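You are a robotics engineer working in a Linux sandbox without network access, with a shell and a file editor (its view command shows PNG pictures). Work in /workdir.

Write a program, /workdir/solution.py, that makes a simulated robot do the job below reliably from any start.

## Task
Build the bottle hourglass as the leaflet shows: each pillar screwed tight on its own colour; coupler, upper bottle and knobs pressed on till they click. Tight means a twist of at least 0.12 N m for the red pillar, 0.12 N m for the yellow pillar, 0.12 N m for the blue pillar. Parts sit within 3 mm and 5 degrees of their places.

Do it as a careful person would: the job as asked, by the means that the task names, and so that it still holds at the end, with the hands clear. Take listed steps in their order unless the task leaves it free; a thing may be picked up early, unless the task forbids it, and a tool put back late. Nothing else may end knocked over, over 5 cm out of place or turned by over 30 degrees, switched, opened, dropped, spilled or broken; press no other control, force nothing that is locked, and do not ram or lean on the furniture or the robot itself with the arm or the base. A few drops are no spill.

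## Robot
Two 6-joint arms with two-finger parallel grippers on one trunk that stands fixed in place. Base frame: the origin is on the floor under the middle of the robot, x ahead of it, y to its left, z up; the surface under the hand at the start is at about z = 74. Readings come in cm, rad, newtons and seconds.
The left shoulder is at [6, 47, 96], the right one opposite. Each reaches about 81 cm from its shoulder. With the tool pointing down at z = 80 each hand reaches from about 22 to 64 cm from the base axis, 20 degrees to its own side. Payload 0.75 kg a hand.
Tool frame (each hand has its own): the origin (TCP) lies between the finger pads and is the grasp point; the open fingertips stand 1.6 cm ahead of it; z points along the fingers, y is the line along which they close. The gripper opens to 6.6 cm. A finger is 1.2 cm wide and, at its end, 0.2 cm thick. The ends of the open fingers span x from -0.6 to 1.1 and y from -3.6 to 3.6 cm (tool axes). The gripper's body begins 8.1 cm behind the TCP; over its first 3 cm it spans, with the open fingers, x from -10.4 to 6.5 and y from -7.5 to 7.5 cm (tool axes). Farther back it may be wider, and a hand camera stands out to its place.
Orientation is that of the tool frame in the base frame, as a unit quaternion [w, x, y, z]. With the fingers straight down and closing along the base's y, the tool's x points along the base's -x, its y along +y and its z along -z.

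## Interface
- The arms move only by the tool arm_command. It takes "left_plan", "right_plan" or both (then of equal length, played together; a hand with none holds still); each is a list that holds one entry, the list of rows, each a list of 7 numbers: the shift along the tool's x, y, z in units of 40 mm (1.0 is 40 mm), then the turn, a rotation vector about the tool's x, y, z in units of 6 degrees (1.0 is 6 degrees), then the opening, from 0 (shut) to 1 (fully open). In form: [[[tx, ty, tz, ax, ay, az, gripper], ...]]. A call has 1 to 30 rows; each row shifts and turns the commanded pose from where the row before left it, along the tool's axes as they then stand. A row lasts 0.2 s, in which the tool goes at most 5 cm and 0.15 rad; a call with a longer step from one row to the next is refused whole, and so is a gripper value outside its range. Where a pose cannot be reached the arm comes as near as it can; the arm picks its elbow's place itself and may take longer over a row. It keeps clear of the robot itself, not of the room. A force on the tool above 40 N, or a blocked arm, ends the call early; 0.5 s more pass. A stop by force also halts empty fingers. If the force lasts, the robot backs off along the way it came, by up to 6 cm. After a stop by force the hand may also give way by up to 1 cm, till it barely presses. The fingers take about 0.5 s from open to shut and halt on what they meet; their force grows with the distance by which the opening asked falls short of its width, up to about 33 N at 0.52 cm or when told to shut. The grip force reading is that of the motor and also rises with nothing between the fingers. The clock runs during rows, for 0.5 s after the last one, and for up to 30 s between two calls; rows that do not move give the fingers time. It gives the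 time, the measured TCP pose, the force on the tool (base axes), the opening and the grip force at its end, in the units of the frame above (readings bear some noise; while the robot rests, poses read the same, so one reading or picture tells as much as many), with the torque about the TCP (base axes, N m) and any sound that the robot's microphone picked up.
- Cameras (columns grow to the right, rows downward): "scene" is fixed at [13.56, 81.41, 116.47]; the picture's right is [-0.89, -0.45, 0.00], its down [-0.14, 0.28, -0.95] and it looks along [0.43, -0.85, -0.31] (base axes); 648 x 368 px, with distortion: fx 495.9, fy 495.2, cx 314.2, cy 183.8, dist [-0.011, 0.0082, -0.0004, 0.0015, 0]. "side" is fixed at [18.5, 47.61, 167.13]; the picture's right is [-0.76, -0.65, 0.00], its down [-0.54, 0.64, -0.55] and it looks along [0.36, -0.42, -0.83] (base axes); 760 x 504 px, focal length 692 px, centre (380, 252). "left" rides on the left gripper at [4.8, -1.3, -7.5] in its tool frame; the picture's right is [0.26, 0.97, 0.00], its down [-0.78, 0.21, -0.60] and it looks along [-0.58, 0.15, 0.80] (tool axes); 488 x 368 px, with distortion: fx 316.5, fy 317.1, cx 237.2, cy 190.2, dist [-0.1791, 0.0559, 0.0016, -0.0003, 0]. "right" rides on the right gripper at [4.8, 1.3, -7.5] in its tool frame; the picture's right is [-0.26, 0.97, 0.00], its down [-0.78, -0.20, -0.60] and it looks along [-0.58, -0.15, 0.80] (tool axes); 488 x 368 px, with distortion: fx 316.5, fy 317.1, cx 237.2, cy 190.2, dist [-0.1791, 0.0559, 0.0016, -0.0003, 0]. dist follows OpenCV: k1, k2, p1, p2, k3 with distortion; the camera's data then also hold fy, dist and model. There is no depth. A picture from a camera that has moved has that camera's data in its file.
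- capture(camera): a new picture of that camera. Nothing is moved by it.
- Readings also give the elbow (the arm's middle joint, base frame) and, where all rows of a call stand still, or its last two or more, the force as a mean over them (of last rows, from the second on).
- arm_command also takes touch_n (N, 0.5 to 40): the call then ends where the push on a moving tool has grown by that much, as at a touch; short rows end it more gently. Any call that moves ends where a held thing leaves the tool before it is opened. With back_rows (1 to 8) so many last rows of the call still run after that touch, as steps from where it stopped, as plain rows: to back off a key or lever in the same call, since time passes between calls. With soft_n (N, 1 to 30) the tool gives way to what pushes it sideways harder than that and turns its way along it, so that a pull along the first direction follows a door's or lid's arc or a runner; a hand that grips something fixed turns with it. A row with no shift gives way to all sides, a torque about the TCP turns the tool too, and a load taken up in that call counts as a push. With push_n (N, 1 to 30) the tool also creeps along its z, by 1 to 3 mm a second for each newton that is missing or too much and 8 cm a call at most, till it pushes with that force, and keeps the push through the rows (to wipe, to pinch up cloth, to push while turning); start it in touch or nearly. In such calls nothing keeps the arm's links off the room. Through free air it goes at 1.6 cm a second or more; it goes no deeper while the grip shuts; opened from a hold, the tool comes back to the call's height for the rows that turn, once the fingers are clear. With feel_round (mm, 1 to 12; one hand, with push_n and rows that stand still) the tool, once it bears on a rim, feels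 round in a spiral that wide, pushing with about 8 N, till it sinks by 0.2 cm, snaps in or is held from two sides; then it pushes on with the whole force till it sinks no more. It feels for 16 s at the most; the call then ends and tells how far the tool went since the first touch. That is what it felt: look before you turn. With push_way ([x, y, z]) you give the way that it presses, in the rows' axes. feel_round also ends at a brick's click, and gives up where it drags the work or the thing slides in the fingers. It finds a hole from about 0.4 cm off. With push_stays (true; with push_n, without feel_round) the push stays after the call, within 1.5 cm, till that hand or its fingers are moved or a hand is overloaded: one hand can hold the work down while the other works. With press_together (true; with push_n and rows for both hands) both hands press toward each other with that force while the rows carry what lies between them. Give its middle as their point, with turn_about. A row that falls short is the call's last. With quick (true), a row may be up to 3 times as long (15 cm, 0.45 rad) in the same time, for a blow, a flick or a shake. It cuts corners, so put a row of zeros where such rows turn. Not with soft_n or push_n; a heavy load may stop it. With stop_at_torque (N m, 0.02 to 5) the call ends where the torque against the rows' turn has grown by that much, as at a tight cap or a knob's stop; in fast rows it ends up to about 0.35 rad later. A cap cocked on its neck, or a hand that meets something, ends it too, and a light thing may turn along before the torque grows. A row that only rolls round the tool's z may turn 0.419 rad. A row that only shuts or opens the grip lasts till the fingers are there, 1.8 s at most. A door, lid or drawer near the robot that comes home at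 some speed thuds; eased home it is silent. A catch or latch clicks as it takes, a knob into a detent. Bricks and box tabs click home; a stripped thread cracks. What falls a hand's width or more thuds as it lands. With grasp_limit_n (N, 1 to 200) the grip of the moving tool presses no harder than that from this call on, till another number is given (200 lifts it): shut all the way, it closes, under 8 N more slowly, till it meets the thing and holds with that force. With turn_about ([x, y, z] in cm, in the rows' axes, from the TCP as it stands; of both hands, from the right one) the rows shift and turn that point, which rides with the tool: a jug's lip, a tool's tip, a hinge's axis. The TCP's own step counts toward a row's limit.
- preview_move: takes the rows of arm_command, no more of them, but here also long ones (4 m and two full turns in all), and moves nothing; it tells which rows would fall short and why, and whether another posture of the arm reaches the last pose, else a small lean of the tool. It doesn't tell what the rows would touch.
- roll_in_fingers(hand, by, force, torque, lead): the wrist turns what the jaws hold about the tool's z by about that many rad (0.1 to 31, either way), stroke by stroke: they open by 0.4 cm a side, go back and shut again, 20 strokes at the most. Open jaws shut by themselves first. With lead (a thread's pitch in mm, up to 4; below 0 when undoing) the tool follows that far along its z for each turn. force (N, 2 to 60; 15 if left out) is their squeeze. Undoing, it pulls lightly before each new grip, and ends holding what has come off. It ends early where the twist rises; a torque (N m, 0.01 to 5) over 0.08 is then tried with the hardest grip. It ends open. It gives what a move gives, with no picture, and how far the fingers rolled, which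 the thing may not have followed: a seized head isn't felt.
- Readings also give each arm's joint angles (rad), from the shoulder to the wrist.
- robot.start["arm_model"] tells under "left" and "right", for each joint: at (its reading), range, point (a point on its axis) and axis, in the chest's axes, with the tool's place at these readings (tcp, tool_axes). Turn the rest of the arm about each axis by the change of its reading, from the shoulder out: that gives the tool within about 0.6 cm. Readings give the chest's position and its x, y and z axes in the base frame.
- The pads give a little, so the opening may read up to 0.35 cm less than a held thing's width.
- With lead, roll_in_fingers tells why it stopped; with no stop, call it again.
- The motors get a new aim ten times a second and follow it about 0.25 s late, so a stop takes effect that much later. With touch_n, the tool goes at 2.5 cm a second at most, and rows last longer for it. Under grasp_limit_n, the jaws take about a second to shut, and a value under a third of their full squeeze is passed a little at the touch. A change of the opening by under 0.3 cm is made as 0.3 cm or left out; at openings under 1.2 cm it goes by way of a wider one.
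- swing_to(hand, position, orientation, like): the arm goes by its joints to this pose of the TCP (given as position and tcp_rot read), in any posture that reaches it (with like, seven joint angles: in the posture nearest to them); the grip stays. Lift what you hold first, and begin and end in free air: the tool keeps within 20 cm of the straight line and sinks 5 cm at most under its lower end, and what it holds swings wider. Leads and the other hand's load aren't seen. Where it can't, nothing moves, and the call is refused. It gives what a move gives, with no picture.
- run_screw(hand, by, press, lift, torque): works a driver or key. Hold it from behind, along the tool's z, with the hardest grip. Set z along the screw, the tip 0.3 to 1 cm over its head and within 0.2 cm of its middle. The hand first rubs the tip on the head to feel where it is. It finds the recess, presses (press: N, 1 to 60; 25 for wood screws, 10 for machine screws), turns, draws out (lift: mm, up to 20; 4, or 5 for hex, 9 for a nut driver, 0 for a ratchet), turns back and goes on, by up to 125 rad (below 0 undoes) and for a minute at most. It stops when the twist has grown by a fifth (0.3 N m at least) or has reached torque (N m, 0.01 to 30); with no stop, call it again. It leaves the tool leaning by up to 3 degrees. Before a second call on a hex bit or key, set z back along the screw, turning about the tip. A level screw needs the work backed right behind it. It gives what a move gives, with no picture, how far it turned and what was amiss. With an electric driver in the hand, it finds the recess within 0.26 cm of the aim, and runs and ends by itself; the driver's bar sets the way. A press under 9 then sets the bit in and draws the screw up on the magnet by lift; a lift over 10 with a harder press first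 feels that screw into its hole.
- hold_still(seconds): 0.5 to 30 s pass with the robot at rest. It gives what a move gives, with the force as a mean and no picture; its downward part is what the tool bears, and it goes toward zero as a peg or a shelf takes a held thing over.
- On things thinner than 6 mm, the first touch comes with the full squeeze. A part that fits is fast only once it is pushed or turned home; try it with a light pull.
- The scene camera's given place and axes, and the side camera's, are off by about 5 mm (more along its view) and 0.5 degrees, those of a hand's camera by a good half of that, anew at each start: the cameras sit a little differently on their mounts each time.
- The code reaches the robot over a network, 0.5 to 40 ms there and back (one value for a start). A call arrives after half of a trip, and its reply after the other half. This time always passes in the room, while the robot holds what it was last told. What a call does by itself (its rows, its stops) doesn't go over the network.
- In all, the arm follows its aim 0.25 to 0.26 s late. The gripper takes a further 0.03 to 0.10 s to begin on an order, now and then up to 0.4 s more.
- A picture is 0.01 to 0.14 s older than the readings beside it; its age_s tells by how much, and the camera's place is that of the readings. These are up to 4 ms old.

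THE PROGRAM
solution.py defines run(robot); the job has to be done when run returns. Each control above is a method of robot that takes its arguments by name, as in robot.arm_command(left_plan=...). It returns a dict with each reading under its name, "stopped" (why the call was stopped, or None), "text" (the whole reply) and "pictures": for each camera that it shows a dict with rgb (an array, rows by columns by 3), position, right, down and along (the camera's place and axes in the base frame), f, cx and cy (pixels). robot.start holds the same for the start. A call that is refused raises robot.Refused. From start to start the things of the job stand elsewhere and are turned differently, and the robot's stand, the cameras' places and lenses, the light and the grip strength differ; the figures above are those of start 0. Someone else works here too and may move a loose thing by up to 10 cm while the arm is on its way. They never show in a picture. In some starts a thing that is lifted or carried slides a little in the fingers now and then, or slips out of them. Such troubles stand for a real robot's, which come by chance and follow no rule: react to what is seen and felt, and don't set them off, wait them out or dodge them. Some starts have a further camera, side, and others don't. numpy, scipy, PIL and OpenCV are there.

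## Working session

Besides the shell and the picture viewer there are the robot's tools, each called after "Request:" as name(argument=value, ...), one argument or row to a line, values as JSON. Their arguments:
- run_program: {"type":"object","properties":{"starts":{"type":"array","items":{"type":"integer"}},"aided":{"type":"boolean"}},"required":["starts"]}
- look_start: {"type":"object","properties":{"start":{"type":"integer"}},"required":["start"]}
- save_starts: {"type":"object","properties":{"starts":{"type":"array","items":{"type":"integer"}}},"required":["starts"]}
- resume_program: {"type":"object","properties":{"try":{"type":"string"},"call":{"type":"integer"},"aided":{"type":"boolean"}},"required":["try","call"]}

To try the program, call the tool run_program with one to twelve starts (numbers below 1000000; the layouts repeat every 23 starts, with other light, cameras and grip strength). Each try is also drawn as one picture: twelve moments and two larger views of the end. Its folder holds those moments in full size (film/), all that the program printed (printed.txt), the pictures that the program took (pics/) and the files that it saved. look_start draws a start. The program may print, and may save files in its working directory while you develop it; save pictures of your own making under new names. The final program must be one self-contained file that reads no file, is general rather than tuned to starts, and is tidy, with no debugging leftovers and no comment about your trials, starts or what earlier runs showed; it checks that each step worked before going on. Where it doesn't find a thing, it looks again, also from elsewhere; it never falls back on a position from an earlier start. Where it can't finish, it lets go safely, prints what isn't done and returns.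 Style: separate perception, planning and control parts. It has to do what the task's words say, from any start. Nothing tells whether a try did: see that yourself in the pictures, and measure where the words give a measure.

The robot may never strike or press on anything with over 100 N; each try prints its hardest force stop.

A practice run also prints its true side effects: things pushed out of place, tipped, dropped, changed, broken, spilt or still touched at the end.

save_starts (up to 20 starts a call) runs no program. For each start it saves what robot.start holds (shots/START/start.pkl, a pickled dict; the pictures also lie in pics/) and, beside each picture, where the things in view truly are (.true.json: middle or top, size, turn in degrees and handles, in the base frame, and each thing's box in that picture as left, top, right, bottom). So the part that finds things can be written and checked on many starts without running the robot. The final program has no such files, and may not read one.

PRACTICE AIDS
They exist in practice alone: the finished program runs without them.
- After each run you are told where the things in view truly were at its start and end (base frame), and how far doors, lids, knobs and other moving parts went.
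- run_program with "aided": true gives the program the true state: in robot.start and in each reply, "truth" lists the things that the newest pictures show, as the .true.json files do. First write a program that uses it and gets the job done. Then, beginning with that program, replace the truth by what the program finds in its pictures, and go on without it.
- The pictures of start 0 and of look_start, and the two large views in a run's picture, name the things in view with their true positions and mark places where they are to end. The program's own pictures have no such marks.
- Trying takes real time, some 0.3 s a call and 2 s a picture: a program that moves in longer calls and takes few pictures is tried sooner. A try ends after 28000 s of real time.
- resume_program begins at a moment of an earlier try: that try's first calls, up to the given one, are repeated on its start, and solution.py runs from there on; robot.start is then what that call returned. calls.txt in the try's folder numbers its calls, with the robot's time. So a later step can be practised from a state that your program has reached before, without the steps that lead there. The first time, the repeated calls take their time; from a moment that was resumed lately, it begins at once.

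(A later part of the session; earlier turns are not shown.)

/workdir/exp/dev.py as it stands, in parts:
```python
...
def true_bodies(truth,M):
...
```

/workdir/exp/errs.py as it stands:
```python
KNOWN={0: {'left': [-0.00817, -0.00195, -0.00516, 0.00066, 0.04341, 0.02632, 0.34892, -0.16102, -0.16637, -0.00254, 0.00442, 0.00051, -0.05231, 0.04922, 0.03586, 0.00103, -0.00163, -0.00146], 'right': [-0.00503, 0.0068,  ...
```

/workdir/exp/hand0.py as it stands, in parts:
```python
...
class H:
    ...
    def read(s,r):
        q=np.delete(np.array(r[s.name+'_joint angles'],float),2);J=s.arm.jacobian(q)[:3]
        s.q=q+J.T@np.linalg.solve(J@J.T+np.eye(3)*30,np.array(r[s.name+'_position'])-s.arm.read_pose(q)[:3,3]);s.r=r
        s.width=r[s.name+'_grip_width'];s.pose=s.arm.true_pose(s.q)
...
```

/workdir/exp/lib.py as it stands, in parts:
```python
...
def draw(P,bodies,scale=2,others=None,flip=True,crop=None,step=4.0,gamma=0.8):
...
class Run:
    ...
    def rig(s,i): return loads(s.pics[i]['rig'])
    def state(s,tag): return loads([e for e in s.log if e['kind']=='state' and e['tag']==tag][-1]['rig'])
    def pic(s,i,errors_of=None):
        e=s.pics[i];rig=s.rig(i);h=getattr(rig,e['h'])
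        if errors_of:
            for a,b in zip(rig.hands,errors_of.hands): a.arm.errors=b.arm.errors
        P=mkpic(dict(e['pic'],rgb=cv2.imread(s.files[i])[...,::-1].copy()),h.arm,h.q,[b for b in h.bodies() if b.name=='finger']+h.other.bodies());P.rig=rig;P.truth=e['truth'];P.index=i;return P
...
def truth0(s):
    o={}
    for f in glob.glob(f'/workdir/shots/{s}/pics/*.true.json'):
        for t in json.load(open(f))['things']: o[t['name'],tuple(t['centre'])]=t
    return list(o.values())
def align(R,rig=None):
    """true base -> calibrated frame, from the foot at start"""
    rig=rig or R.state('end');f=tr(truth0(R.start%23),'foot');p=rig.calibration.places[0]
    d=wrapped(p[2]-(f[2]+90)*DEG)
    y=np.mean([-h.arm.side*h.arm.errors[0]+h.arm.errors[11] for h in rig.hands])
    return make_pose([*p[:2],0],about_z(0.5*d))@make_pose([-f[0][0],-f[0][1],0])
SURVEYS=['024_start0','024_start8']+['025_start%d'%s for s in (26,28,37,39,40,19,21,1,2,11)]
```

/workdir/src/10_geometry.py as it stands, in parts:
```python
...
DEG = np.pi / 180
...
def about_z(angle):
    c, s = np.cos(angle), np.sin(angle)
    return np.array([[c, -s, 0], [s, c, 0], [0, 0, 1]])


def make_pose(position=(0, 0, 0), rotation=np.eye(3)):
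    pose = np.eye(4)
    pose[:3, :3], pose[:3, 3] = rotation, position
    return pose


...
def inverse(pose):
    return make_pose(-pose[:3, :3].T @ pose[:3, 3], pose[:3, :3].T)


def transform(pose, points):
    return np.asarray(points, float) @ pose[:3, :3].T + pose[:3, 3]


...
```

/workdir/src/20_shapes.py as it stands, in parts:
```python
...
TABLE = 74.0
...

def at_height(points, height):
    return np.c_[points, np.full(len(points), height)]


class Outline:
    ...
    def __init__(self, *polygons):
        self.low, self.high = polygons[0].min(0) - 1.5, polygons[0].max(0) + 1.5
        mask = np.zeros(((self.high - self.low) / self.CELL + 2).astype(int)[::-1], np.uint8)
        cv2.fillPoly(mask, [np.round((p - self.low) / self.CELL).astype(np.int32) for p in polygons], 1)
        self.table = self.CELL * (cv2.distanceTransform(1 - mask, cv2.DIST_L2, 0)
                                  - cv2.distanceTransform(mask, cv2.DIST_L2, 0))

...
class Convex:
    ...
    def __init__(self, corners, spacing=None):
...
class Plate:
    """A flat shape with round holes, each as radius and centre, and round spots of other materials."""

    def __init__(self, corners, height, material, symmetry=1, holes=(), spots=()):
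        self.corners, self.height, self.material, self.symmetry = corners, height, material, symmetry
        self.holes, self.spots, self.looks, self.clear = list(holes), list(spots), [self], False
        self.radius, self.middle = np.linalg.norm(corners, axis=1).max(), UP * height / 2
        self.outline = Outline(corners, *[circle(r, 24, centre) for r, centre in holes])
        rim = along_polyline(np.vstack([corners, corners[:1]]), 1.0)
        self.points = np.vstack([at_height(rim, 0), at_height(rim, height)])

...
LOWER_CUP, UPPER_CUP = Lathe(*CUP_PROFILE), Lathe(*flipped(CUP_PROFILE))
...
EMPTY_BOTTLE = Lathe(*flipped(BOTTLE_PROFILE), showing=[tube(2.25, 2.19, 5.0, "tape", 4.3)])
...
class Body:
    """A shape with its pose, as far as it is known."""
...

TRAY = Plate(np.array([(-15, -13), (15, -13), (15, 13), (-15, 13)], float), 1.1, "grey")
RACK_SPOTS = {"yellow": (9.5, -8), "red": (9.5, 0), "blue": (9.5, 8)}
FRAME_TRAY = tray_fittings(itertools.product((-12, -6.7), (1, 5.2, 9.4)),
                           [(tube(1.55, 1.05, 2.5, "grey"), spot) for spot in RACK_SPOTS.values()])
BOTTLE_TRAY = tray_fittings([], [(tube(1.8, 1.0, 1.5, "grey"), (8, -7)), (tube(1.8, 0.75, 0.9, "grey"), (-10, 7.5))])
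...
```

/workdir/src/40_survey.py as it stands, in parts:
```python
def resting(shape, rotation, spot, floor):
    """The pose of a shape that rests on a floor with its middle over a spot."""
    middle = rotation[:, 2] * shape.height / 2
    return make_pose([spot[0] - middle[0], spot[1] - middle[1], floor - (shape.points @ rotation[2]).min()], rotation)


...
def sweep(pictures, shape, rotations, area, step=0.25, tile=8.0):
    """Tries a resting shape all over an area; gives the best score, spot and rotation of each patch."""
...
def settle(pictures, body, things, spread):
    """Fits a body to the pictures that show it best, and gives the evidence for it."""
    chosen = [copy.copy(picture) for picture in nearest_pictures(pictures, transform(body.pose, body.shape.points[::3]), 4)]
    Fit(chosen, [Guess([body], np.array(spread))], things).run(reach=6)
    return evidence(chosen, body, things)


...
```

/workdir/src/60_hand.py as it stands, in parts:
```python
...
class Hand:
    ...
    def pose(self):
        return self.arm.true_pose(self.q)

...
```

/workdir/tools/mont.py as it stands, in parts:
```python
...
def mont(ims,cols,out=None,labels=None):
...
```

```bash
cd /workdir; cat src/60* src/65* exp/dev.py exp/lib.py
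```

```text
# ======================================================================================
# Control
# ======================================================================================

class Setback(Exception):
    """A move did not go as planned; the step that made it may be tried again."""


class JointPlay:
    """How the soft joints trail their aims: they sag, and friction holds them within a band."""

    STIFFNESS = np.array([50, 265, 227, 15, 45, 10.4])
    # Per joint, in mrad: a constant, the sag per N m, the friction and its rise per N m.
    TYPICAL = np.array([[0, 0, 4.8, 0], [0, 2.92, 2.8, 1.37], [0, 2.5, 5, 1],
                        [0, 25, 2.4, 4], [1, 7, 2.5, 2], [0, 0, 4.3, 0]]) / 1000
    SPREAD = np.array([[1, 1, 2, 1], [2, 0.3, 2, 0.3], [2, 0.4, 2.5, 0.4],
                       [1, 15, 1, 4], [2, 3, 1, 2], [1, 1, 1.5, 1]]) / 1000
    NOISE = np.array([2.5, 2.5, 2.5, 8, 4, 8]) / 1000

    def __init__(self, arm):
        self.arm = arm
        self.terms = self.TYPICAL.copy()
        self.covariance = np.array([np.diag(row ** 2) for row in self.SPREAD])
        self.bias = np.zeros(6)

    def band(self, q):
        """The middle and the half width of the band in which reading minus aim comes to rest."""
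        torques = self.arm.gravity_torques(q)
        constant, sag, friction, rise = self.terms.T
        return constant + sag * torques + self.bias, np.maximum(friction + rise * np.abs(torques), 0.001)

    def aim_for(self, q, way, force=(0, 0, 0)):
        """The aim that brings the joints to q, moving this way, with the hand exerting a force."""
        middle, half = self.band(q)
        return q - middle + way * half + self.arm.jacobian(q)[:3].T @ force / 100 / self.STIFFNESS

    def learn(self, q, aim, way, clean, trust=0.8):
        """Takes in the end of a free move; clean marks the joints that had a good run-up."""
        torques = self.arm.gravity_torques(q)
        for j in np.flatnonzero(clean):
            features = np.array([1, torques[j], -way[j], -way[j] * abs(torques[j])])
            spread = self.covariance[j] @ features
            gain = spread / (features @ spread + self.NOISE[j] ** 2)
            surprise = q[j] - aim[j] - features @ self.terms[j]
            if abs(surprise) < 5 * self.NOISE[j]:
                self.terms[j] += gain * surprise
                self.covariance[j] -= np.outer(gain, spread)
        middle, half = self.band(q)
        lag = q - aim - middle
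        self.bias += trust * (lag - np.where(way != 0, -way * half, np.clip(lag, -half, half)))
        self.bias = np.clip(self.bias, -8 * self.NOISE, 8 * self.NOISE)


class Hand:
    """Moves one hand to true poses, making up for its arm's sag and friction."""

    FULL_OPENING = 6.6
    RUN_UP = np.array([10, 12, 12, 14, 14, 14]) / 1000

    def __init__(self, robot, name, start):
        self.robot, self.name = robot, name
        self.arm = ArmModel(name, start)
        self.play = JointPlay(self.arm)
        self.opening = self.FULL_OPENING
        self.way = np.zeros(6)
        self.other = self.held = self.hold = None
        self.take_readings(start)
        self.aim = self.play.aim_for(self.q, self.way)
        self.goal = self.q

    @property
    def pose(self):
        return self.arm.true_pose(self.q)

    @property
    def load(self):
        if self.held is None:
            return Load(self.opening)
        return Load(self.width, self.held.shape, self.hold, max(tilt_of(self.held.pose), self.held.lean) + 0.1)

    def bodies(self):
        return self.arm.bodies(self.q, self.width)

    def take_readings(self, reply):
        """The position reading is finer than the joint readings and is used to sharpen them."""
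        q = np.delete(np.array(reply[self.name + "_joint angles"], float), 2)
        jacobian = self.arm.jacobian(q)[:3]
        miss = np.array(reply[self.name + "_position"]) - self.arm.read_pose(q)[:3, 3]
        self.q = q + jacobian.T @ np.linalg.solve(jacobian @ jacobian.T + 30 * np.eye(3), miss)
        self.width = reply[self.name + "_grip_width"]
        self.force = np.array(reply[self.name + "_wrist_force"])
        self.reply = reply
        if self.held is not None:
            self.held.pose = self.pose @ self.hold

    def call(self, control, **arguments):
        try:
            self.take_readings(control(**arguments))
        except self.robot.Refused as refusal:
            raise Setback(f"the {self.name} arm refused a move: {refusal}") from refusal
        self.other.take_readings(self.reply)
        if "commanded pose is now the measured" in (self.reply["stopped"] or ""):
            for hand in (self, self.other):
                hand.aim = hand.goal = hand.q
            raise Setback(f"the {self.name} arm was {self.reply['stopped']}")

    def play_aims(self, aims, **options):
        """Sends joint aims as rows, one each."""
        for first in range(0, len(aims), 30):
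            rows = []
            for aim in aims[first:first + 30]:
                step = inverse(self.arm.read_pose(self.aim)) @ self.arm.read_pose(aim)
                rows.append([*step[:3, 3] / 4, *turn_vector(step[:3, :3]) / (6 * DEG),
                             self.opening / self.FULL_OPENING])
                self.aim = aim
            self.call(self.robot.arm_command, **{self.name + "_plan": [np.array(rows).tolist()]}, **options)

    def swing_aim(self, aim):
        pose = self.arm.read_pose(aim)
        self.call(self.robot.swing_to, hand=self.name, position=pose[:3, 3].tolist(),
                  orientation=np.roll(Rotation.from_matrix(pose[:3, :3]).as_quat(), 1).tolist(),
                  like=np.insert(aim, 2, 0).tolist())
        self.aim = aim

    def swing(self, q):
        """Goes to a posture by the joints, in free air."""
        travel = q - self.q
        self.way = np.sign(travel)
        self.play.bias *= 0.3
        self.swing_aim(self.play.aim_for(q, self.way))
        self.goal = q
        if np.abs(self.q - q)[[0, 1, 2, 4]].max() > 0.12:
            raise Setback(f"the {self.name} arm did not reach its posture")
        self.play.learn(self.q, self.aim, self.way, np.abs(travel) > 0.05)

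    def follow(self, postures, pace=2.5, free=True, **options):
        """Goes through postures at a pace in cm a row; a free move teaches the model of the play."""
        aims, last, run = [self.aim], self.q, np.zeros(6)
        for q in postures:
            way = np.where(np.abs(q - last) > 0.001, np.sign(q - last), self.way)
            run = np.where(way == self.way, run, 0) + np.abs(q - last)
            self.way, last = way, q
            aims.append(self.play.aim_for(q, way))
        self.play_aims(self.paced(aims, pace), **options)
        self.goal = postures[-1]
        if free:
            self.play.learn(self.q, self.aim, self.way * (run > 0.004), run > 0.012)

    def paced(self, aims, pace):
        """Spreads a chain of aims over rows that keep to the pace."""
        poses = [self.arm.read_pose(aim) for aim in aims]
        steps = [difference(b, a) for a, b in zip(poses, poses[1:])]
        rows = [max(np.linalg.norm(s[:3]) / pace, np.linalg.norm(s[3:]) / 0.11,
                    np.abs(b - a).max() / 0.2, 0.01) for s, a, b in zip(steps, aims, aims[1:])]
        times = np.r_[0, np.cumsum(rows)]
        ticks = np.linspace(0, times[-1], int(np.ceil(times[-1])) + 1)[1:]
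        return list(np.array([np.interp(ticks, times, column) for column in np.transpose(aims)]).T)

    def move(self, *poses, **options):
        """Goes along straight lines through poses."""
        postures = self.arm.line(self.goal, poses)
        if postures is None:
            raise Setback(f"the {self.name} arm cannot follow the line")
        self.follow(postures, **options)

    def arrive(self, pose, onward=-UP, **options):
        """Comes to a pose with every joint already running the way that the next move needs."""
        postures = self.arm.line(self.goal, [pose])
        if postures is None:
            raise Setback(f"the {self.name} arm cannot follow the line")
        q = postures[-1]
        rates = np.linalg.solve(self.arm.jacobian(q), np.r_[onward, 0, 0, 0])
        way = np.where(np.abs(rates) > 0.001, np.sign(rates), np.where(q >= self.q, 1, -1))
        self.follow(postures[:-1] + [q - way * self.RUN_UP], **options)
        self.follow([q], pace=0.5)

    def step(self, point, target, force=(0, 0, 0), free=True):
        """Brings a point that rides with the hand to a place close by.

        The orientation that is asked stays the same, since the robot takes turns only coarsely.
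        """
        start, spot = self.q, transform(self.pose, point)
        jacobian = self.arm.jacobian(start)
        follows = np.linalg.inv(jacobian)[:, :3]
        moves = jacobian[:3] + np.cross(jacobian[3:].T, spot - self.pose[:3, 3]).T
        middle, half = self.play.band(start)
        middle = middle - jacobian[:3].T @ force / 100 / self.play.STIFFNESS

        def travel(shift):
            centre = self.aim + follows @ shift + middle - start
            return np.clip(0, centre - half, centre + half)

        shift = np.zeros(3)
        for _ in range(150):
            shift += 0.4 * (target - spot - moves @ travel(shift))
        expected = travel(shift)
        aim = self.arm.nearest_reading(shifted(self.arm.read_pose(self.aim), shift), self.aim)
        self.play_aims(self.paced([self.aim, aim], 0.5))
        moved = self.q - start
        self.way = np.where(np.abs(moved) > 0.0015, np.sign(moved), self.way)
        self.goal = self.q
        if free:
            running = np.sign(moved) * (np.abs(moved) > 0.0015) * (moved * expected >= 0)
            self.play.learn(self.q, self.aim, running, np.zeros(6, bool), trust=0.55)

    def grip(self, opening, **options):
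        self.opening = float(np.clip(opening, 0, self.FULL_OPENING))
        self.play_aims([self.aim] * 3, **options)

    def shoot(self):
        data = self.robot.capture(camera=self.name)["pictures"][self.name]
        fingers = [body for body in self.bodies() if body.name == "finger"]
        return Picture(data, self.arm, self.q, fingers + self.other.bodies())


class Rig:
    """Both hands, and what is known of the things round them."""

    UNSEEN = Body("all that may stand on the table", box((18, 100), (-80, 80), (0, 99)), np.eye(4))

    def __init__(self, robot):
        self.left, self.right = self.hands = [Hand(robot, name, robot.start) for name in ("left", "right")]
        self.left.other, self.right.other = self.right, self.left
        self.calibration = Calibration([hand.arm for hand in self.hands])
        self.foot = Body("foot", FOOT)
        self.frame = [self.foot]
        self.things = []
        self.unseen = [self.UNSEEN]

    def space(self, hand, without=(), alone=False):
        things = [body for body in self.things if body is not hand.held and body not in without]
        return Space(hand.arm, ROOM + self.unseen + things + ([] if alone else hand.other.bodies()))

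    def travel(self, hand, q):
        """Swings a hand through free air to a posture; the other one makes way if it has to."""
        route = self.space(hand).route(hand.goal, q, hand.load)
        if route is None or self.space(hand).gaps([q], hand.load)[0] < self.space(hand, alone=True).gaps([q], hand.load)[0] - 0.5:
            self.park(hand.other)
            route = self.space(hand).route(hand.goal, q, hand.load)
        if route is None:
            raise Setback(f"there is no free way for the {hand.name} hand")
        for posture in route:
            hand.swing(posture)

    def park(self, hand):
        spot = np.array([30, 33 * hand.arm.side, 108])
        q = hand.arm.nearest_posture(make_pose(spot, leaning(heading(spot - hand.arm.shoulder), 70 * DEG)), np.zeros(6))
        if np.abs(q - hand.goal).max() > 0.1:
            route = self.space(hand).route(hand.goal, q, hand.load)
            if route is None:
                raise Setback(f"the {hand.name} hand cannot make way")
            for posture in route:
                hand.swing(posture)

    def view(self, hand, target, distance, swerve=0, elevation=60, roll=0):
        """A picture of a place, or None if the hand cannot take it so."""
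        q = nearest_view(self.space(hand, alone=True), np.array(target, float), distance, swerve, elevation, roll, hand.load)
        if q is None:
            return None
        self.travel(hand, q)
        return hand.shoot()

    def move_frame(self, foot_pose):
        motion = foot_pose @ inverse(self.foot.pose)
        for body in self.frame:
            body.pose = motion @ body.pose


import pickle,io,os,traceback,time
np.set_printoptions(precision=2,suppress=True,linewidth=200)
class DEV: rig=None;robot=None;f=None;npic=0;names=None
def _names():
    if DEV.names is None:
        N={}
        for k,v in list(globals().items()):
            if isinstance(v,(Lathe,Plate,Convex)): N['S:'+k]=v
        for k,v in PILLARS.items(): N['P:'+k]=v
        for k in ('FRAME_TRAY','BOTTLE_TRAY'):
            for i,(s,_) in enumerate(getattr(globals()[k],'fittings',globals()[k])): N['T:%s%d'%(k,i)]=s
        for k,v in list(globals().items()):
            if isinstance(v,type) and v.__module__==Hand.__module__: N['C:'+k]=v
        N['U']=Rig.UNSEEN;DEV.names=N
    return DEV.names
class _P(pickle.Pickler):
    def persistent_id(s,o):
        if o is DEV.robot and o is not None: return 'robot'
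        if isinstance(o,Gripper): return 'G:%d'%o.side
        return s.ids.get(id(o))
class _U(pickle.Unpickler):
    def persistent_load(s,k):
        if k=='robot': return DEV.robot
        if k[:2]=='G:': return Gripper(int(k[2:]))
        return _names()[k]
def dumps(o):
    b=io.BytesIO();p=_P(b);p.ids={id(v):k for k,v in _names().items()};p.dump(o);return b.getvalue()
def loads(b): return _U(io.BytesIO(b)).load()
def note(**e):
    if DEV.f is None: DEV.f=open('log.pkl','wb')
    pickle.dump(e,DEV.f);DEV.f.flush()
def say(*a): note(kind='say',text=' '.join(str(x) for x in a),t=DEV.rig.left.reply['t'] if DEV.rig else 0)
_call=Hand.call
def _logged(self,control,**a):
    try: _call(self,control,**a)
    except Setback as e: say('SETBACK',e);raise
    finally:
        self.reply={k:v for k,v in self.reply.items() if k not in('pictures','truth','arm_model')};self.other.reply=self.reply
        note(kind=getattr(control,'__name__','call'),h=self.name,q=self.q,qc=self.aim,goal=self.goal,pose=self.pose,r=self.reply)
Hand.call=_logged
_shoot=Hand.shoot
def _shot(self):
    cap=self.robot.capture;got={}
    class Spy:
        Refused=self.robot.Refused
        def capture(s,**a): got.update(cap(**a));return got
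    r,self.robot=self.robot,Spy()
    try: P=_shoot(self)
    finally: self.robot=r
    P.index=DEV.npic;P.truth=DEV.truth=got.get('truth');d=got['pictures'][self.name]
    for h in DEV.rig.hands: h.reply={k:v for k,v in h.reply.items() if k not in('pictures','truth','arm_model')}
    note(kind='pic',index=DEV.npic,h=self.name,t=self.reply['t'],pic={k:v for k,v in d.items() if k!='rgb'},truth=got.get('truth'),rig=dumps(DEV.rig));DEV.npic+=1
    return P
Hand.shoot=_shot
_init=Rig.__init__
def _rinit(self,robot):
    DEV.robot=robot;_init(self,robot);DEV.rig=self
Rig.__init__=_rinit
def checkpoint(tag,obj=None): note(kind='state',tag=tag,t=DEV.rig.left.reply['t'],rig=dumps(DEV.rig),obj=dumps(obj))
def read_log(run):
    f=open(f'/workdir/runs/{run}/log.pkl','rb');o=[]
    while True:
        try: o.append(pickle.load(f))
        except EOFError: return o
def restore(robot,run):
    DEV.robot=robot;e=[e for e in read_log(run) if 'rig' in e and e['t']<=robot.start['t']+0.01][-1]
    rig=DEV.rig=loads(e['rig'])
    for h in rig.hands: h.take_readings(robot.start)
    print('restored',e['kind'],e.get('tag'),e['t'],robot.start['t']);return rig
def tr(truth,name,near=None):
    c=[t for t in truth or [] if name in t['name']]
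    if near is not None: c.sort(key=lambda t:np.linalg.norm(np.array(t['centre'])-near))
    return c and (np.array(c[0]['centre']),c[0]['tilt'],c[0]['yaw'])
def true_bodies(truth,M):
    B=[]
    for t in truth:
        n=t['name'];c=np.array(t['centre'],float);R=about_z(t['yaw']*DEG)@about_y(t['tilt']*DEG)
        sh=PILLARS[n.split()[0]] if 'pillar' in n else {'hourglass foot':FOOT,'brass collar':COLLAR,'three-armed yoke':YOKE,'cork cup':LOWER_CUP if t['tilt']<90 else UPPER_CUP,'sand-filled mini bottle':SAND_BOTTLE,'ball knob':KNOB,'neck coupler':COUPLER,'empty mini bottle':EMPTY_BOTTLE}[n]
        if sh is UPPER_CUP: R=R@about_y(np.pi)
        if sh in(FOOT,YOKE): R=R@about_z(np.pi/2)
        if sh is YOKE: c=c-1.3*R[:,0]
        b=Body(n,sh,M@make_pose(c-R[:,2]*sh.height/2,R));b.tilted=R[2,2]<0.99;B.append(b)
    return B
def truth0(s):
    import glob,json
    o={}
    for f in glob.glob(f'/workdir/shots/{s}/pics/*.true.json'):
        for t in json.load(open(f))['things']: o[t['name'],tuple(t['centre'])]=t
    return list(o.values())
def alignment(rig,start):
    f=tr(truth0(start%23),'foot');p=rig.calibration.places[0];d=wrapped(p[2]-(f[2]+90)*DEG)
    return make_pose([*p[:2],0],about_z(0.5*d))@make_pose([-f[0][0],-f[0][1],0])
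import glob,pickle,sys,json,os,time
for _f in sorted(glob.glob('/workdir/src/[0-8]*.py'))+['/workdir/exp/dev.py']: exec(compile(open(_f).read(),_f,'exec'))
sys.path.insert(0,'/workdir/tools'); from mont import mont
def load_start(s): return pickle.load(open(f'/workdir/shots/{s}/start.pkl','rb'))
def proj(pic,Pc):
    x=Pc[...,0]/Pc[...,2];y=Pc[...,1]/Pc[...,2];k1,k2,p1,p2,_=pic.get('dist',np.zeros(5));r=x*x+y*y;f=1+k1*r+k2*r*r
    return np.stack([pic['f']*(x*f+2*p1*x*y+p2*(r+2*x*x))+pic['cx'],pic.get('fy',pic['f'])*(y*f+p1*(r+2*y*y)+2*p2*x*y)+pic['cy']],-1)
def plane(P,o,ex,ey,xr,yr,ppc,step=1,gamma=0.65):
    xs=np.arange(xr[0],xr[1],1/ppc);ys=np.arange(yr[1],yr[0],-1/ppc);uv=P.project(o+xs[None,:,None]*ex+ys[:,None,None]*ey).astype(np.float32)
    im=cv2.remap(np.ascontiguousarray(P.raw[...,::-1]),uv[...,0],uv[...,1],cv2.INTER_CUBIC);im=(255*(im/255.)**gamma).astype(np.uint8);ov=im.copy()
    for x in np.arange(np.ceil(xr[0]/step)*step,xr[1],step):
        u=int(round((x-xr[0])*ppc));cv2.line(ov,(u,0),(u,2000),(255,255,0),1);cv2.putText(im,'%g'%x,(u+2,12),0,0.35,(0,0,255),1)
    for y in np.arange(np.ceil(yr[0]/step)*step,yr[1],step):
        u=int(round((yr[1]-y)*ppc));cv2.line(ov,(0,u),(2000,u),(255,255,0),1);cv2.putText(im,'%g'%y,(2,u-2),0,0.35,(0,0,255),1)
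    return cv2.addWeighted(im,0.8,ov,0.2,0)
exec(open('/workdir/exp/errs.py').read())
def arms(s):
    st=load_start(s);A={h:ArmModel(h,st) for h in('left','right')}
    for h in A: A[h].errors=np.array(KNOWN[s][h])
    return A
def mkpic(data,arm,q,rb=()):
    P=Picture(data,arm,q,list(rb));P.raw=data['rgb'];return P
def pic004(name,A):
    p=json.load(open(f'/workdir/runs/004_start0/pics/{name}.json'));p['rgb']=cv2.imread(f'/workdir/runs/004_start0/pics/{name}.png')[...,::-1].copy()
    a=A[name.split('_')[1]];C=camera_pose(p);q=min(a.readings_for(C@inverse(a.mount)),key=lambda q:abs(q[3])+0.3*abs(q[5]))
    return mkpic(p,a,q)
def draw(P,bodies,scale=2,others=None,flip=True,crop=None,step=4.0,gamma=0.8):
    im=cv2.resize((255*(np.clip(P.raw,0,255)/255.)**gamma).astype(np.uint8)[...,::-1],None,fx=scale,fy=scale,interpolation=cv2.INTER_CUBIC)
    for b in bodies:
        if isinstance(b.shape,Convex): continue
        e=P.edges(b,bodies if others is None else others,step)
        for u in P.project(e.points): cv2.circle(im,tuple(np.round(((u+0.5)*scale-0.5)*8).astype(int).tolist()),int(3+1.5*scale),(0,255,0),-1,cv2.LINE_AA,3)
    if crop is not None:
        c=np.round(P.project(crop[0])*scale).astype(int);h=int(crop[1]*scale*P.focal[0]/np.linalg.norm(crop[0]-P.camera[:3,3]))
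        im=cv2.getRectSubPix(im,(2*h,2*h),tuple(c.astype(float)))
        if len(crop)>2: im=cv2.resize(im,(crop[2],crop[2]),interpolation=cv2.INTER_AREA)
    return np.ascontiguousarray(im[::-1,::-1]) if flip and P.camera[2,1]>0 else im
def log(run): return pickle.load(open(f'/workdir/runs/{run}/log.pkl','rb'))
class Run:
    def __init__(s,name):
        s.name=name=os.path.basename(glob.glob('/workdir/runs/'+name)[-1]);s.log=read_log(name);s.pics=[e for e in s.log if e['kind']=='pic'];s.start=int(name.split('start')[1])
        s.files=[f for f in sorted(glob.glob(f'/workdir/runs/{name}/pics/*.png'),key=lambda f:int(os.path.basename(f).split('_')[0])) if not os.path.basename(f).startswith('000_')][-len(s.pics):]
    def rig(s,i): return loads(s.pics[i]['rig'])
    def state(s,tag): return loads([e for e in s.log if e['kind']=='state' and e['tag']==tag][-1]['rig'])
    def pic(s,i,errors_of=None):
        e=s.pics[i];rig=s.rig(i);h=getattr(rig,e['h'])
        if errors_of:
            for a,b in zip(rig.hands,errors_of.hands): a.arm.errors=b.arm.errors
        P=mkpic(dict(e['pic'],rgb=cv2.imread(s.files[i])[...,::-1].copy()),h.arm,h.q,[b for b in h.bodies() if b.name=='finger']+h.other.bodies());P.rig=rig;P.truth=e['truth'];P.index=i;return P
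    def says(s):
        for e in s.log:
            if e['kind']=='say': print('%6.1f'%e['t'],e['text'])
def truth0(s):
    o={}
    for f in glob.glob(f'/workdir/shots/{s}/pics/*.true.json'):
        for t in json.load(open(f))['things']: o[t['name'],tuple(t['centre'])]=t
    return list(o.values())
def align(R,rig=None):
    """true base -> calibrated frame, from the foot at start"""
    rig=rig or R.state('end');f=tr(truth0(R.start%23),'foot');p=rig.calibration.places[0]
    d=wrapped(p[2]-(f[2]+90)*DEG)
    y=np.mean([-h.arm.side*h.arm.errors[0]+h.arm.errors[11] for h in rig.hands])
    return make_pose([*p[:2],0],about_z(0.5*d))@make_pose([-f[0][0],-f[0][1],0])
SURVEYS=['024_start0','024_start8']+['025_start%d'%s for s in (26,28,37,39,40,19,21,1,2,11)]
```

```bash
cd /workdir; cat exp/b5.py exp/f1.py; cat mk.sh; ls runs | tail -30
```

```text
exec(open('/workdir/exp/lib.py').read())
ims=[];lab=[];full=[]
for n in [SURVEYS[int(a)] for a in sys.argv[1:]] or SURVEYS:
    R=Run(n);rig=R.state('end');M=align(R);B=true_bodies(truth0(R.start%23),M);Ps=[R.pic(i,rig) for i in (0,3,7,8,9,10,11,14,18,19,20,21)];o=[]
    things=[rig.foot];print(n,end=' ');t=time.time()
    for fit,area in ((FRAME_TRAY,((46,62),(8,32))),(BOTTLE_TRAY,((46,62),(-40,-16)))):
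        c=sweep(Ps,TRAY,[about_z(a*DEG) for a in range(-18,19,3)],area,0.5,8)
        tray=Body('tray',TRAY,resting(TRAY,c[0][2],c[0][1],TABLE))
        for k in range(2):
            fs=[Body('tray floor' if i==0 else 'tray',s,tray.pose@make_pose(p)) for i,(s,p) in enumerate(fit)];sup=settle(Ps,tray,things+fs[1:2],[.5,.5,.03,.002,.002,.05])
        fs=[Body('tray floor' if i==0 else 'tray',s,tray.pose@make_pose(p)) for i,(s,p) in enumerate(fit)];things+=fs;print('%.2f'%sup,end=' ')
    full.append(draw(Ps[-1],[tray]+fs[5:],1,fs[1:2]))
    things+=[b for b in B if 'pillar' in b.name]
    L,Rr=((30,72),(2,50)),((30,72),(-50,-2));E=[np.eye(3)];C=[]
    for nm,sh,rots,area,cnt in (('yoke',YOKE,[about_z(a*DEG) for a in range(0,120,8)],((40,64),(4,28)),1),('sand',SAND_BOTTLE,E,Rr,1),('up',UPPER_CUP,E,Rr,1),('low',LOWER_CUP,E,Rr,1),('empty',EMPTY_BOTTLE,E,Rr,1),('coup',COUPLER,E,Rr,1),('collar',COLLAR,E,L,3),('knob',KNOB,E,L,3)):
        f=sorted(candidates(Ps,sh,rots,area,things,cnt+3,0.9*(sh is YOKE)),key=lambda x:-x[0])
        print(nm,' '.join('%d%s'%(100*s,'*' if (d:=min(np.linalg.norm(b.middle-x.middle) for x in B if x.shape is sh))<1 else '') for s,b in f[:cnt+1]),end='; ')
        for s,b in f[:cnt]:
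            bad=min(np.linalg.norm(b.middle-x.middle) for x in B if x.shape is sh)>1.0
            if bad:
                for P in nearest_pictures(Ps,b.middle[None],2): ims.append(draw(P,[b],4,things,crop=(b.middle,max(3,b.shape.height*.7),200)));lab.append('%s %s %.2f'%(R.start,nm,s))
        things+=[b for s,b in f[:cnt] if s>0.35]
    print('%.0fs'%(time.time()-t))
if ims: mont(ims[:48],8,'v/a.png',lab)
mont(full,4,'v/b.png')
def run(robot):
    rig=Rig(robot);foot=rig.foot;cal=rig.calibration
    for h in rig.hands:
        if h.pose[2,3]<106: h.move(shifted(h.pose,(107-h.pose[2,3])*UP))
    rig.park(rig.right)
    for h in rig.hands:
        s=h.arm.side
        for v in ((0,55,0),(30,50,40),(0,65,90),(20,70,150),(0,40,0),(-30,50,-40),(0,65,-90)):
            P=rig.view(h,[50,-4,76] if foot.pose is None else foot.middle,24,*v)
            if P is None: print('noview',h.name,v);continue
            pose=find_foot(P,[])
            if pose is None: print('nofoot',h.name,v);continue
            foot.pose=pose
            if not cal.places: cal.new_place(pose)
            if not cal.add(P,[foot],[]): print('noadd')
            foot.pose=cal.foot_pose
        checkpoint('cal '+h.name)
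        for t,el in (((42,14),70),((58,14),55),((60,34),55),((42,36),75)):
            if rig.view(h,[t[0],t[1]*s,75],24,0,el) is None: print('noview',t)
        rig.park(h)
    checkpoint('end');print(np.array(cal.surprises).round(0),cal.places,h.reply['t'],time.process_time())
#!/bin/bash
cat "$@" > /workdir/solution.py
008_start0
009_start0
010_start0
011_start0
012_start0
013_start0
014_start0
015_start0
016_start0
017_start0
018_start0
019_start0
020_start0
021_start0
022_start0
023_start0
024_start0
024_start8
025_start1
025_start11
025_start19
025_start2
025_start21
025_start26
025_start28
025_start37
025_start39
025_start40
026_start0
027_start8
```

```bash
cd /workdir; python - <<'E'
import re
p='src/20_shapes.py';s=open(p).read()
s=s.replace('''    def __init__(self, corners, height, material, symmetry=1, holes=(), spots=()):
        self.corners, self.height, self.material, self.symmetry = corners, height, material, symmetry
        self.holes, self.spots, self.looks, self.clear = list(holes), list(spots), [self], False''','''    def __init__(self, corners, height, material, symmetry=1, holes=(), spots=(), showing=()):
        self.corners, self.height, self.material, self.symmetry = corners, height, material, symmetry
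        self.holes, self.spots, self.looks, self.clear = list(holes), list(spots), [self, *showing], False''')
s=s.replace('''TRAY = Plate(np.array([(-15, -13), (15, -13), (15, 13), (-15, 13)], float), 1.1, "grey")''','''TRAY = Plate(rectangle(-15, 15, -13, 13), 1.1, "grey", showing=[Plate(rectangle(14.5, 15, -13, 13), 4.2, "grey")])''')
s=s.replace('''def at_height(''','''def rectangle(x0, x1, y0, y1):
    return np.array([(x0, y0), (x1, y0), (x1, y1), (x0, y1)], float)


def at_height(''')
open(p,'w').write(s)
E
cat > exp/c1.py <<'E'
exec(open('/workdir/exp/lib.py').read())
full=[]
for n in SURVEYS:
    R=Run(n);rig=R.state('end');M=align(R);B=true_bodies(truth0(R.start%23),M);Ps=[R.pic(i,rig) for i in (0,3,7,8,9,10,11,14,18,19,20,21)];o=[]
    things=[rig.foot];print(n,end=' ');t=time.time()
    for fit,area in ((FRAME_TRAY,((46,62),(8,32))),(BOTTLE_TRAY,((46,62),(-40,-16)))):
        c=sweep(Ps,TRAY,[about_z(a*DEG) for a in range(-18,19,3)],area,0.5,8);o=[]
        for k in range(3):
            tray=Body('tray',TRAY,resting(TRAY,c[k][2],c[k][1],TABLE))
            for _ in range(2): sup=settle(Ps,tray,things,[.5,.5,.03,.002,.002,.05])
            o.append((sup,tray));print('%.2f/%.2f'%(c[k][0],sup),tray.pose[:2,3].round(1),end=' ')
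        tray=max(o,key=lambda x:x[0])[1]
        if fit is FRAME_TRAY: print([transform(inverse(tray.pose),b.pose[:3,3])[:2].round(1).tolist() for b in B if 'pillar' in b.name],[b.name[0] for b in B if 'pillar' in b.name])
        fs=[Body('tray floor' if i==0 else 'tray',s,tray.pose@make_pose(p)) for i,(s,p) in enumerate(fit)];things+=fs
    print([transform(inverse(tray.pose),b.pose[:3,3])[:2].round(1).tolist() for b in B if b.shape in(EMPTY_BOTTLE,LOWER_CUP)])
    full.append(draw(Ps[-1],[tray]+fs[5:],1,fs[1:2]))
mont(full,4,'v/b.png')
E
python exp/c1.py
```

```text
024_start0 0.35/0.65 [55.5 24.9] 0.27/0.45 [51.8 25. ] 0.27/0.66 [55.6 24.7] [[9.3, -0.0], [9.3, -8.0], [9.4, 8.0]] ['r', 'y', 'b']
0.42/0.69 [ 53.9 -26.8] 0.31/0.42 [ 50.5 -27. ] 0.27/0.70 [ 53.9 -26.8] [[2.2, -11.6], [7.0, -2.5]]
024_start8 0.51/0.72 [55.6 19.3] 0.31/0.52 [52.  19.2] 0.30/0.40 [55.5 14.8] [[9.4, 0.2], [9.4, -7.8], [9.3, 8.2]] ['r', 'y', 'b']
0.41/0.69 [ 56.7 -32.9] 0.37/0.56 [ 53.1 -32.9] 0.30/0.68 [ 56.6 -32.9] [[-12.8, 1.3], [0.3, 6.6]]
025_start26 0.45/0.66 [56.1 23.6] 0.33/0.66 [56.2 23.5] 0.30/0.47 [52.3 23.6] [[9.3, -0.0], [9.3, -8.0], [9.3, 8.0]] ['r', 'y', 'b']
0.53/0.77 [ 49.6 -28.6] 0.35/0.57 [ 46.4 -28.3] 0.28/0.39 [ 49.7 -24.2] [[-3.1, 9.4], [-6.8, 0.1]]
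025_start28 0.40/0.71 [55.8 24.2] 0.37/0.71 [56.  23.9] 0.32/0.50 [52.  24.2] [[8.9, 0.2], [8.9, -7.8], [8.9, 8.2]] ['r', 'y', 'b']
0.34/0.65 [ 53.7 -30.1] 0.30/0.46 [ 50.1 -30.7] 0.25/0.37 [ 52.6 -26.1] [[-12.2, 1.3], [-1.5, -6.4]]
025_start37 0.39/0.61 [55.3 23.1] 0.27/0.61 [55.2 23.2] 0.25/0.62 [55.2 23.1] [[9.4, 0.2], [9.4, -7.8], [9.4, 8.2]] ['r', 'y', 'b']
0.49/0.72 [ 51.7 -28.6] 0.36/0.46 [ 48.5 -28.5] 0.28/0.43 [ 51.4 -32.8] [[-0.7, -9.2], [-3.4, 8.5]]
025_start39 0.41/0.59 [55.3 23.2] 0.26/0.59 [55.3 23.1] 0.26/0.41 [52.5 23.1] [[9.1, 0.1], [9.1, -7.9], [9.1, 8.1]] ['r', 'y', 'b']
0.50/0.74 [ 55.3 -27.2] 0.38/0.74 [ 55.1 -27.2] 0.37/0.50 [ 52.  -27.1] [[0.2, 9.6], [6.0, -3.1]]
025_start40 0.38/0.69 [55.3 24.3] 0.31/0.69 [55.3 24.3] 0.31/0.49 [51.9 24.3] [[9.3, 0.2], [9.3, -7.8], [9.3, 8.2]] ['r', 'y', 'b']
0.38/0.65 [ 56.5 -24.3] 0.35/0.49 [ 53.2 -24.4] 0.32/0.65 [ 56.4 -24.3] [[-6.4, 11.8], [1.3, -5.4]]
025_start19 0.39/0.72 [52.2 18.3] 0.30/0.47 [49.  18.7] 0.30/0.46 [55.5 18. ] [[9.5, 0.0], [9.4, -8.0], [9.4, 8.0]] ['r', 'y', 'b']
0.47/0.74 [ 55.7 -34.3] 0.43/0.61 [ 52.1 -34. ] 0.30/0.44 [ 55.2 -32.7] [[-16.6, 7.3], [0.4, -6.0]]
025_start21 0.42/0.69 [55.4 24.3] 0.33/0.69 [55.3 24.2] 0.29/0.49 [51.8 24.2] [[9.1, -0.0], [9.1, -8.0], [9.1, 8.0]] ['r', 'y', 'b']
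0.40/0.70 [ 55.  -24.1] 0.39/0.70 [ 55.  -24.1] 0.37/0.70 [ 55.  -24.1] [[-17.6, 8.9], [8.2, -7.0]]
025_start1 0.52/0.73 [55.6 23.6] 0.39/0.73 [55.4 23.6] 0.34/0.52 [51.8 23.7] [[9.2, 0.1], [9.2, -7.9], [9.1, 8.1]] ['r', 'y', 'b']
0.47/0.78 [ 51.1 -30.1] 0.39/0.55 [ 48.  -29.4] 0.32/0.43 [ 49.9 -34. ] [[-0.2, -9.3], [8.4, -6.8]]
025_start2 0.48/0.75 [55.1 17.1] 0.31/0.48 [51.7 17.2] 0.31/0.41 [55.1 13.2] [[9.2, 0.5], [9.3, -7.5], [9.2, 8.5]] ['r', 'y', 'b']
0.49/0.78 [ 50.5 -33.1] 0.41/0.62 [ 47.4 -33. ] 0.36/0.78 [ 50.5 -33.1] [[-5.4, 1.4], [0.0, -8.3]]
025_start11 0.37/0.64 [55.7 24.2] 0.33/0.64 [55.7 24.2] 0.30/0.46 [52.1 24.1] [[9.6, -0.1], [9.6, -8.1], [9.6, 7.9]] ['r', 'y', 'b']
0.34/0.59 [ 51.2 -29.6] 0.34/0.43 [ 48.1 -29.2] 0.23/0.35 [ 50.1 -37.1] [[-6.9, 11.4], [9.8, 0.3]]
```

View /workdir/v/b.png

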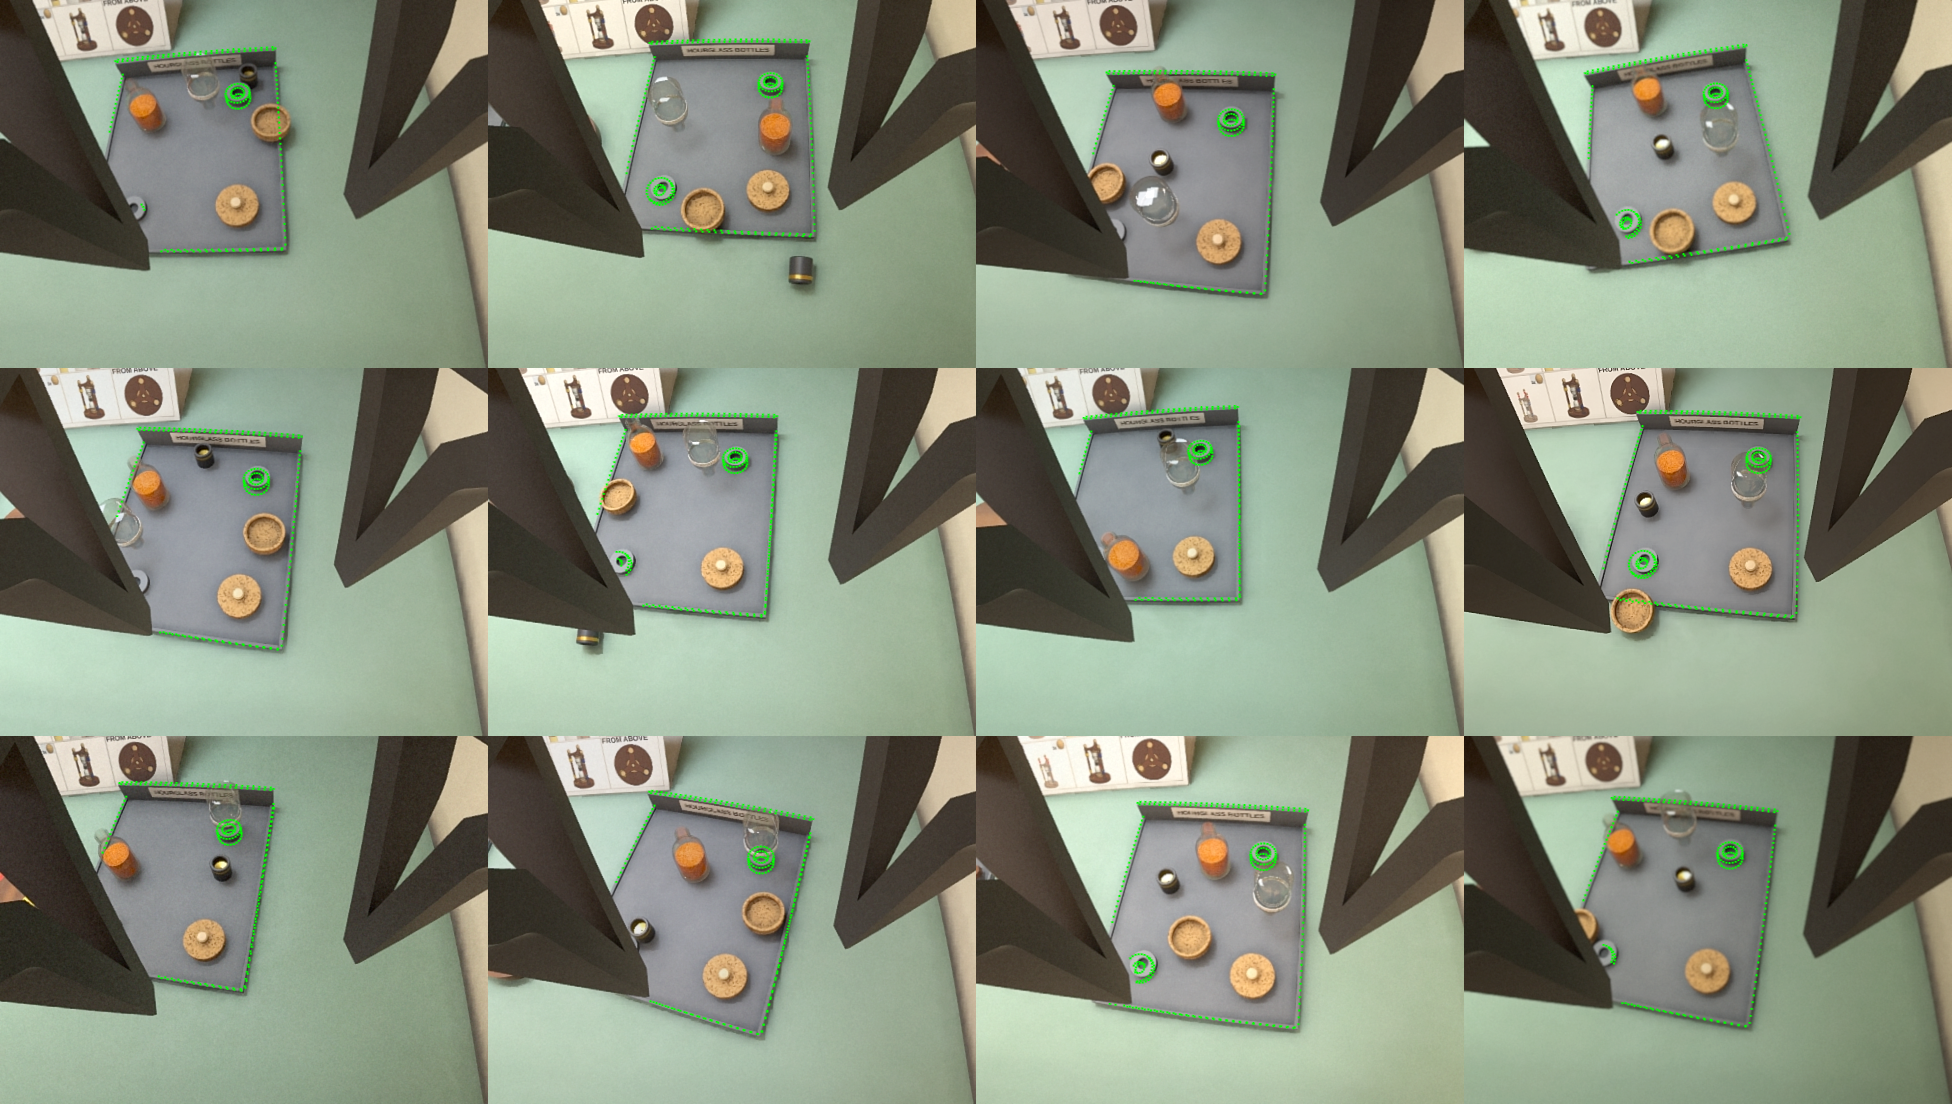

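```bash
cd /workdir
python - <<'E'
exec(open('/workdir/exp/lib.py').read())
for s in range(23):
    T=truth0(s)
    print(s,[(t['name'][:5],np.round(t['centre'],1).tolist(),round(t['tilt']),round(t['yaw'])) for t in T if 3<t['tilt']<177],'yoke',[(np.round(t['centre'],1).tolist(),round(t['yaw'])) for t in T if 'yoke' in t['name']],sorted({round(t['centre'][2],1) for t in T if 'collar' in t['name']}))
E
cat exp/a14.py
```

```text
0 [] yoke [([51.6, 18.5, 76.0], 90)] [75.0]
1 [] yoke [([51.6, 18.5, 76.0], 90)] [74.4, 75.0]
2 [] yoke [([51.3, 11.9, 76.0], 92)] [74.4, 75.0]
3 [('ball ', [34.4, 35.9, 75.0], 99, 109)] yoke [([51.9, 17.8, 76.0], 90)] [74.4, 75.0]
4 [] yoke [([51.6, 13.5, 76.0], 90)] [74.4, 75.0]
5 [('ball ', [34.0, 28.1, 75.1], 120, 90)] yoke [([51.6, 18.5, 76.0], 90)] [74.4, 75.0]
6 [] yoke [([51.6, 18.5, 76.0], 90)] [74.4, 75.0]
7 [] yoke [([51.6, 8.5, 76.0], 90)] [74.4, 75.0]
8 [('ball ', [61.0, 38.9, 75.0], 81, -150), ('ball ', [66.8, 38.2, 75.0], 99, 43), ('neck ', [36.7, -43.8, 75.4], 90, -94)] yoke [([51.6, 13.5, 76.0], 90)] [74.4, 75.0]
9 [] yoke [([52.4, 20.7, 76.0], 89)] [74.4, 75.0]
10 [] yoke [([50.6, 19.6, 76.0], 91)] [75.0]
11 [] yoke [([51.6, 18.5, 76.0], 90)] [74.4, 75.0]
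12 [] yoke [([51.6, 18.5, 76.0], 90)] [74.4]
13 [] yoke [([51.6, 13.5, 76.0], 90)] [74.4, 75.0]
14 [('ball ', [42.5, 39.2, 75.0], 99, 11)] yoke [([51.5, 17.5, 76.0], 92)] [74.4, 75.0]
15 [] yoke [([56.6, 13.5, 76.0], 90)] [74.4, 75.0]
16 [('ball ', [63.4, 42.8, 75.1], 120, 138), ('neck ', [36.5, -16.6, 75.4], 90, 94)] yoke [([51.0, 18.0, 76.0], 90)] [74.4, 75.0]
17 [('ball ', [61.2, 44.1, 75.0], 81, -149)] yoke [([51.6, 18.5, 76.0], 90)] [75.0]
18 [] yoke [([52.1, 17.3, 76.0], 90)] [74.4, 75.0]
19 [('cork ', [40.1, -26.2, 75.2], 7, -85)] yoke [([48.3, 13.0, 76.0], 85)] [75.0]
20 [] yoke [([48.5, 21.4, 76.0], 85)] [75.0]
21 [('cork ', [39.1, -13.7, 75.3], 23, -29)] yoke [([51.6, 18.5, 76.0], 90)] [74.4, 75.0]
22 [] yoke [([57.3, 17.2, 76.0], 90)] [75.0]
exec(open('/workdir/exp/lib.py').read())
A=arms(0)
def struct(c,yaw):
    F=make_pose([*c,74],about_z(yaw*DEG));return F,[Body('foot',FOOT,F)]+[Body(n,PILLARS[n],F@make_pose([*s,1.35])) for n,s in zip(PILLAR_COLOURS,PILLAR_SPOTS)]
def show(tag,sp,shape,pose,G,lift,ways,op=None):
    o=[]
    for g in G:
        t=time.time();s=best_stance(sp,shape,pose,g,lift,op or g.opening,ways)
        o.append('   --   ' if s is None else '%5.2f/%.2f'%(s.merit,sp.gaps([s.q],Load(op or g.opening))[0]))
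    print(tag,*o,'%.2fs'%(time.time()-t))
for yaw in range(0,120,20):
    F,B=struct((30,1),yaw);ways=[F[:3,:3]@level((60+120*k)*DEG) for k in range(3)];B=B+ROOM;print('yaw',yaw)
    sp=Space(A['right'],B);cup=F@make_pose([0,0,1.4])
    show(' cup   ',sp,CUP,cup,[g for y in(2.38,-2.38) for g in grips([0.15,y,2.55],(29,31,33),0.5,1.3,0.6)],1.3,ways)
    B.append(Body('cup',CUP,cup));sp=Space(A['right'],B);bot=F@make_pose([0,0,2.8])
    show(' sand  ',sp,BOTTLE,bot,grips([0,0,8.1],(10,20,30,40,50),1.6,2.4,0.3),1.6,ways)
    B.append(Body('b',BOTTLE,bot));sp=Space(A['right'],B);cp=F@make_pose([0,0,10.3])
    show(' coupl ',sp,COUPLER,cp,grips([0,0,1.7],(10,20,30,40),2.6,3.2,0.7),2.2,ways)
    B.append(Body('c',COUPLER,cp));sp=Space(A['right'],B);cp=F@make_pose([0,0,11.8])
    show(' empty ',sp,BOTTLE.flipped(),cp,grips([0,0,8.0],(40,50,60,70,80),4.2,4.9,0.6),2.2,ways)
```

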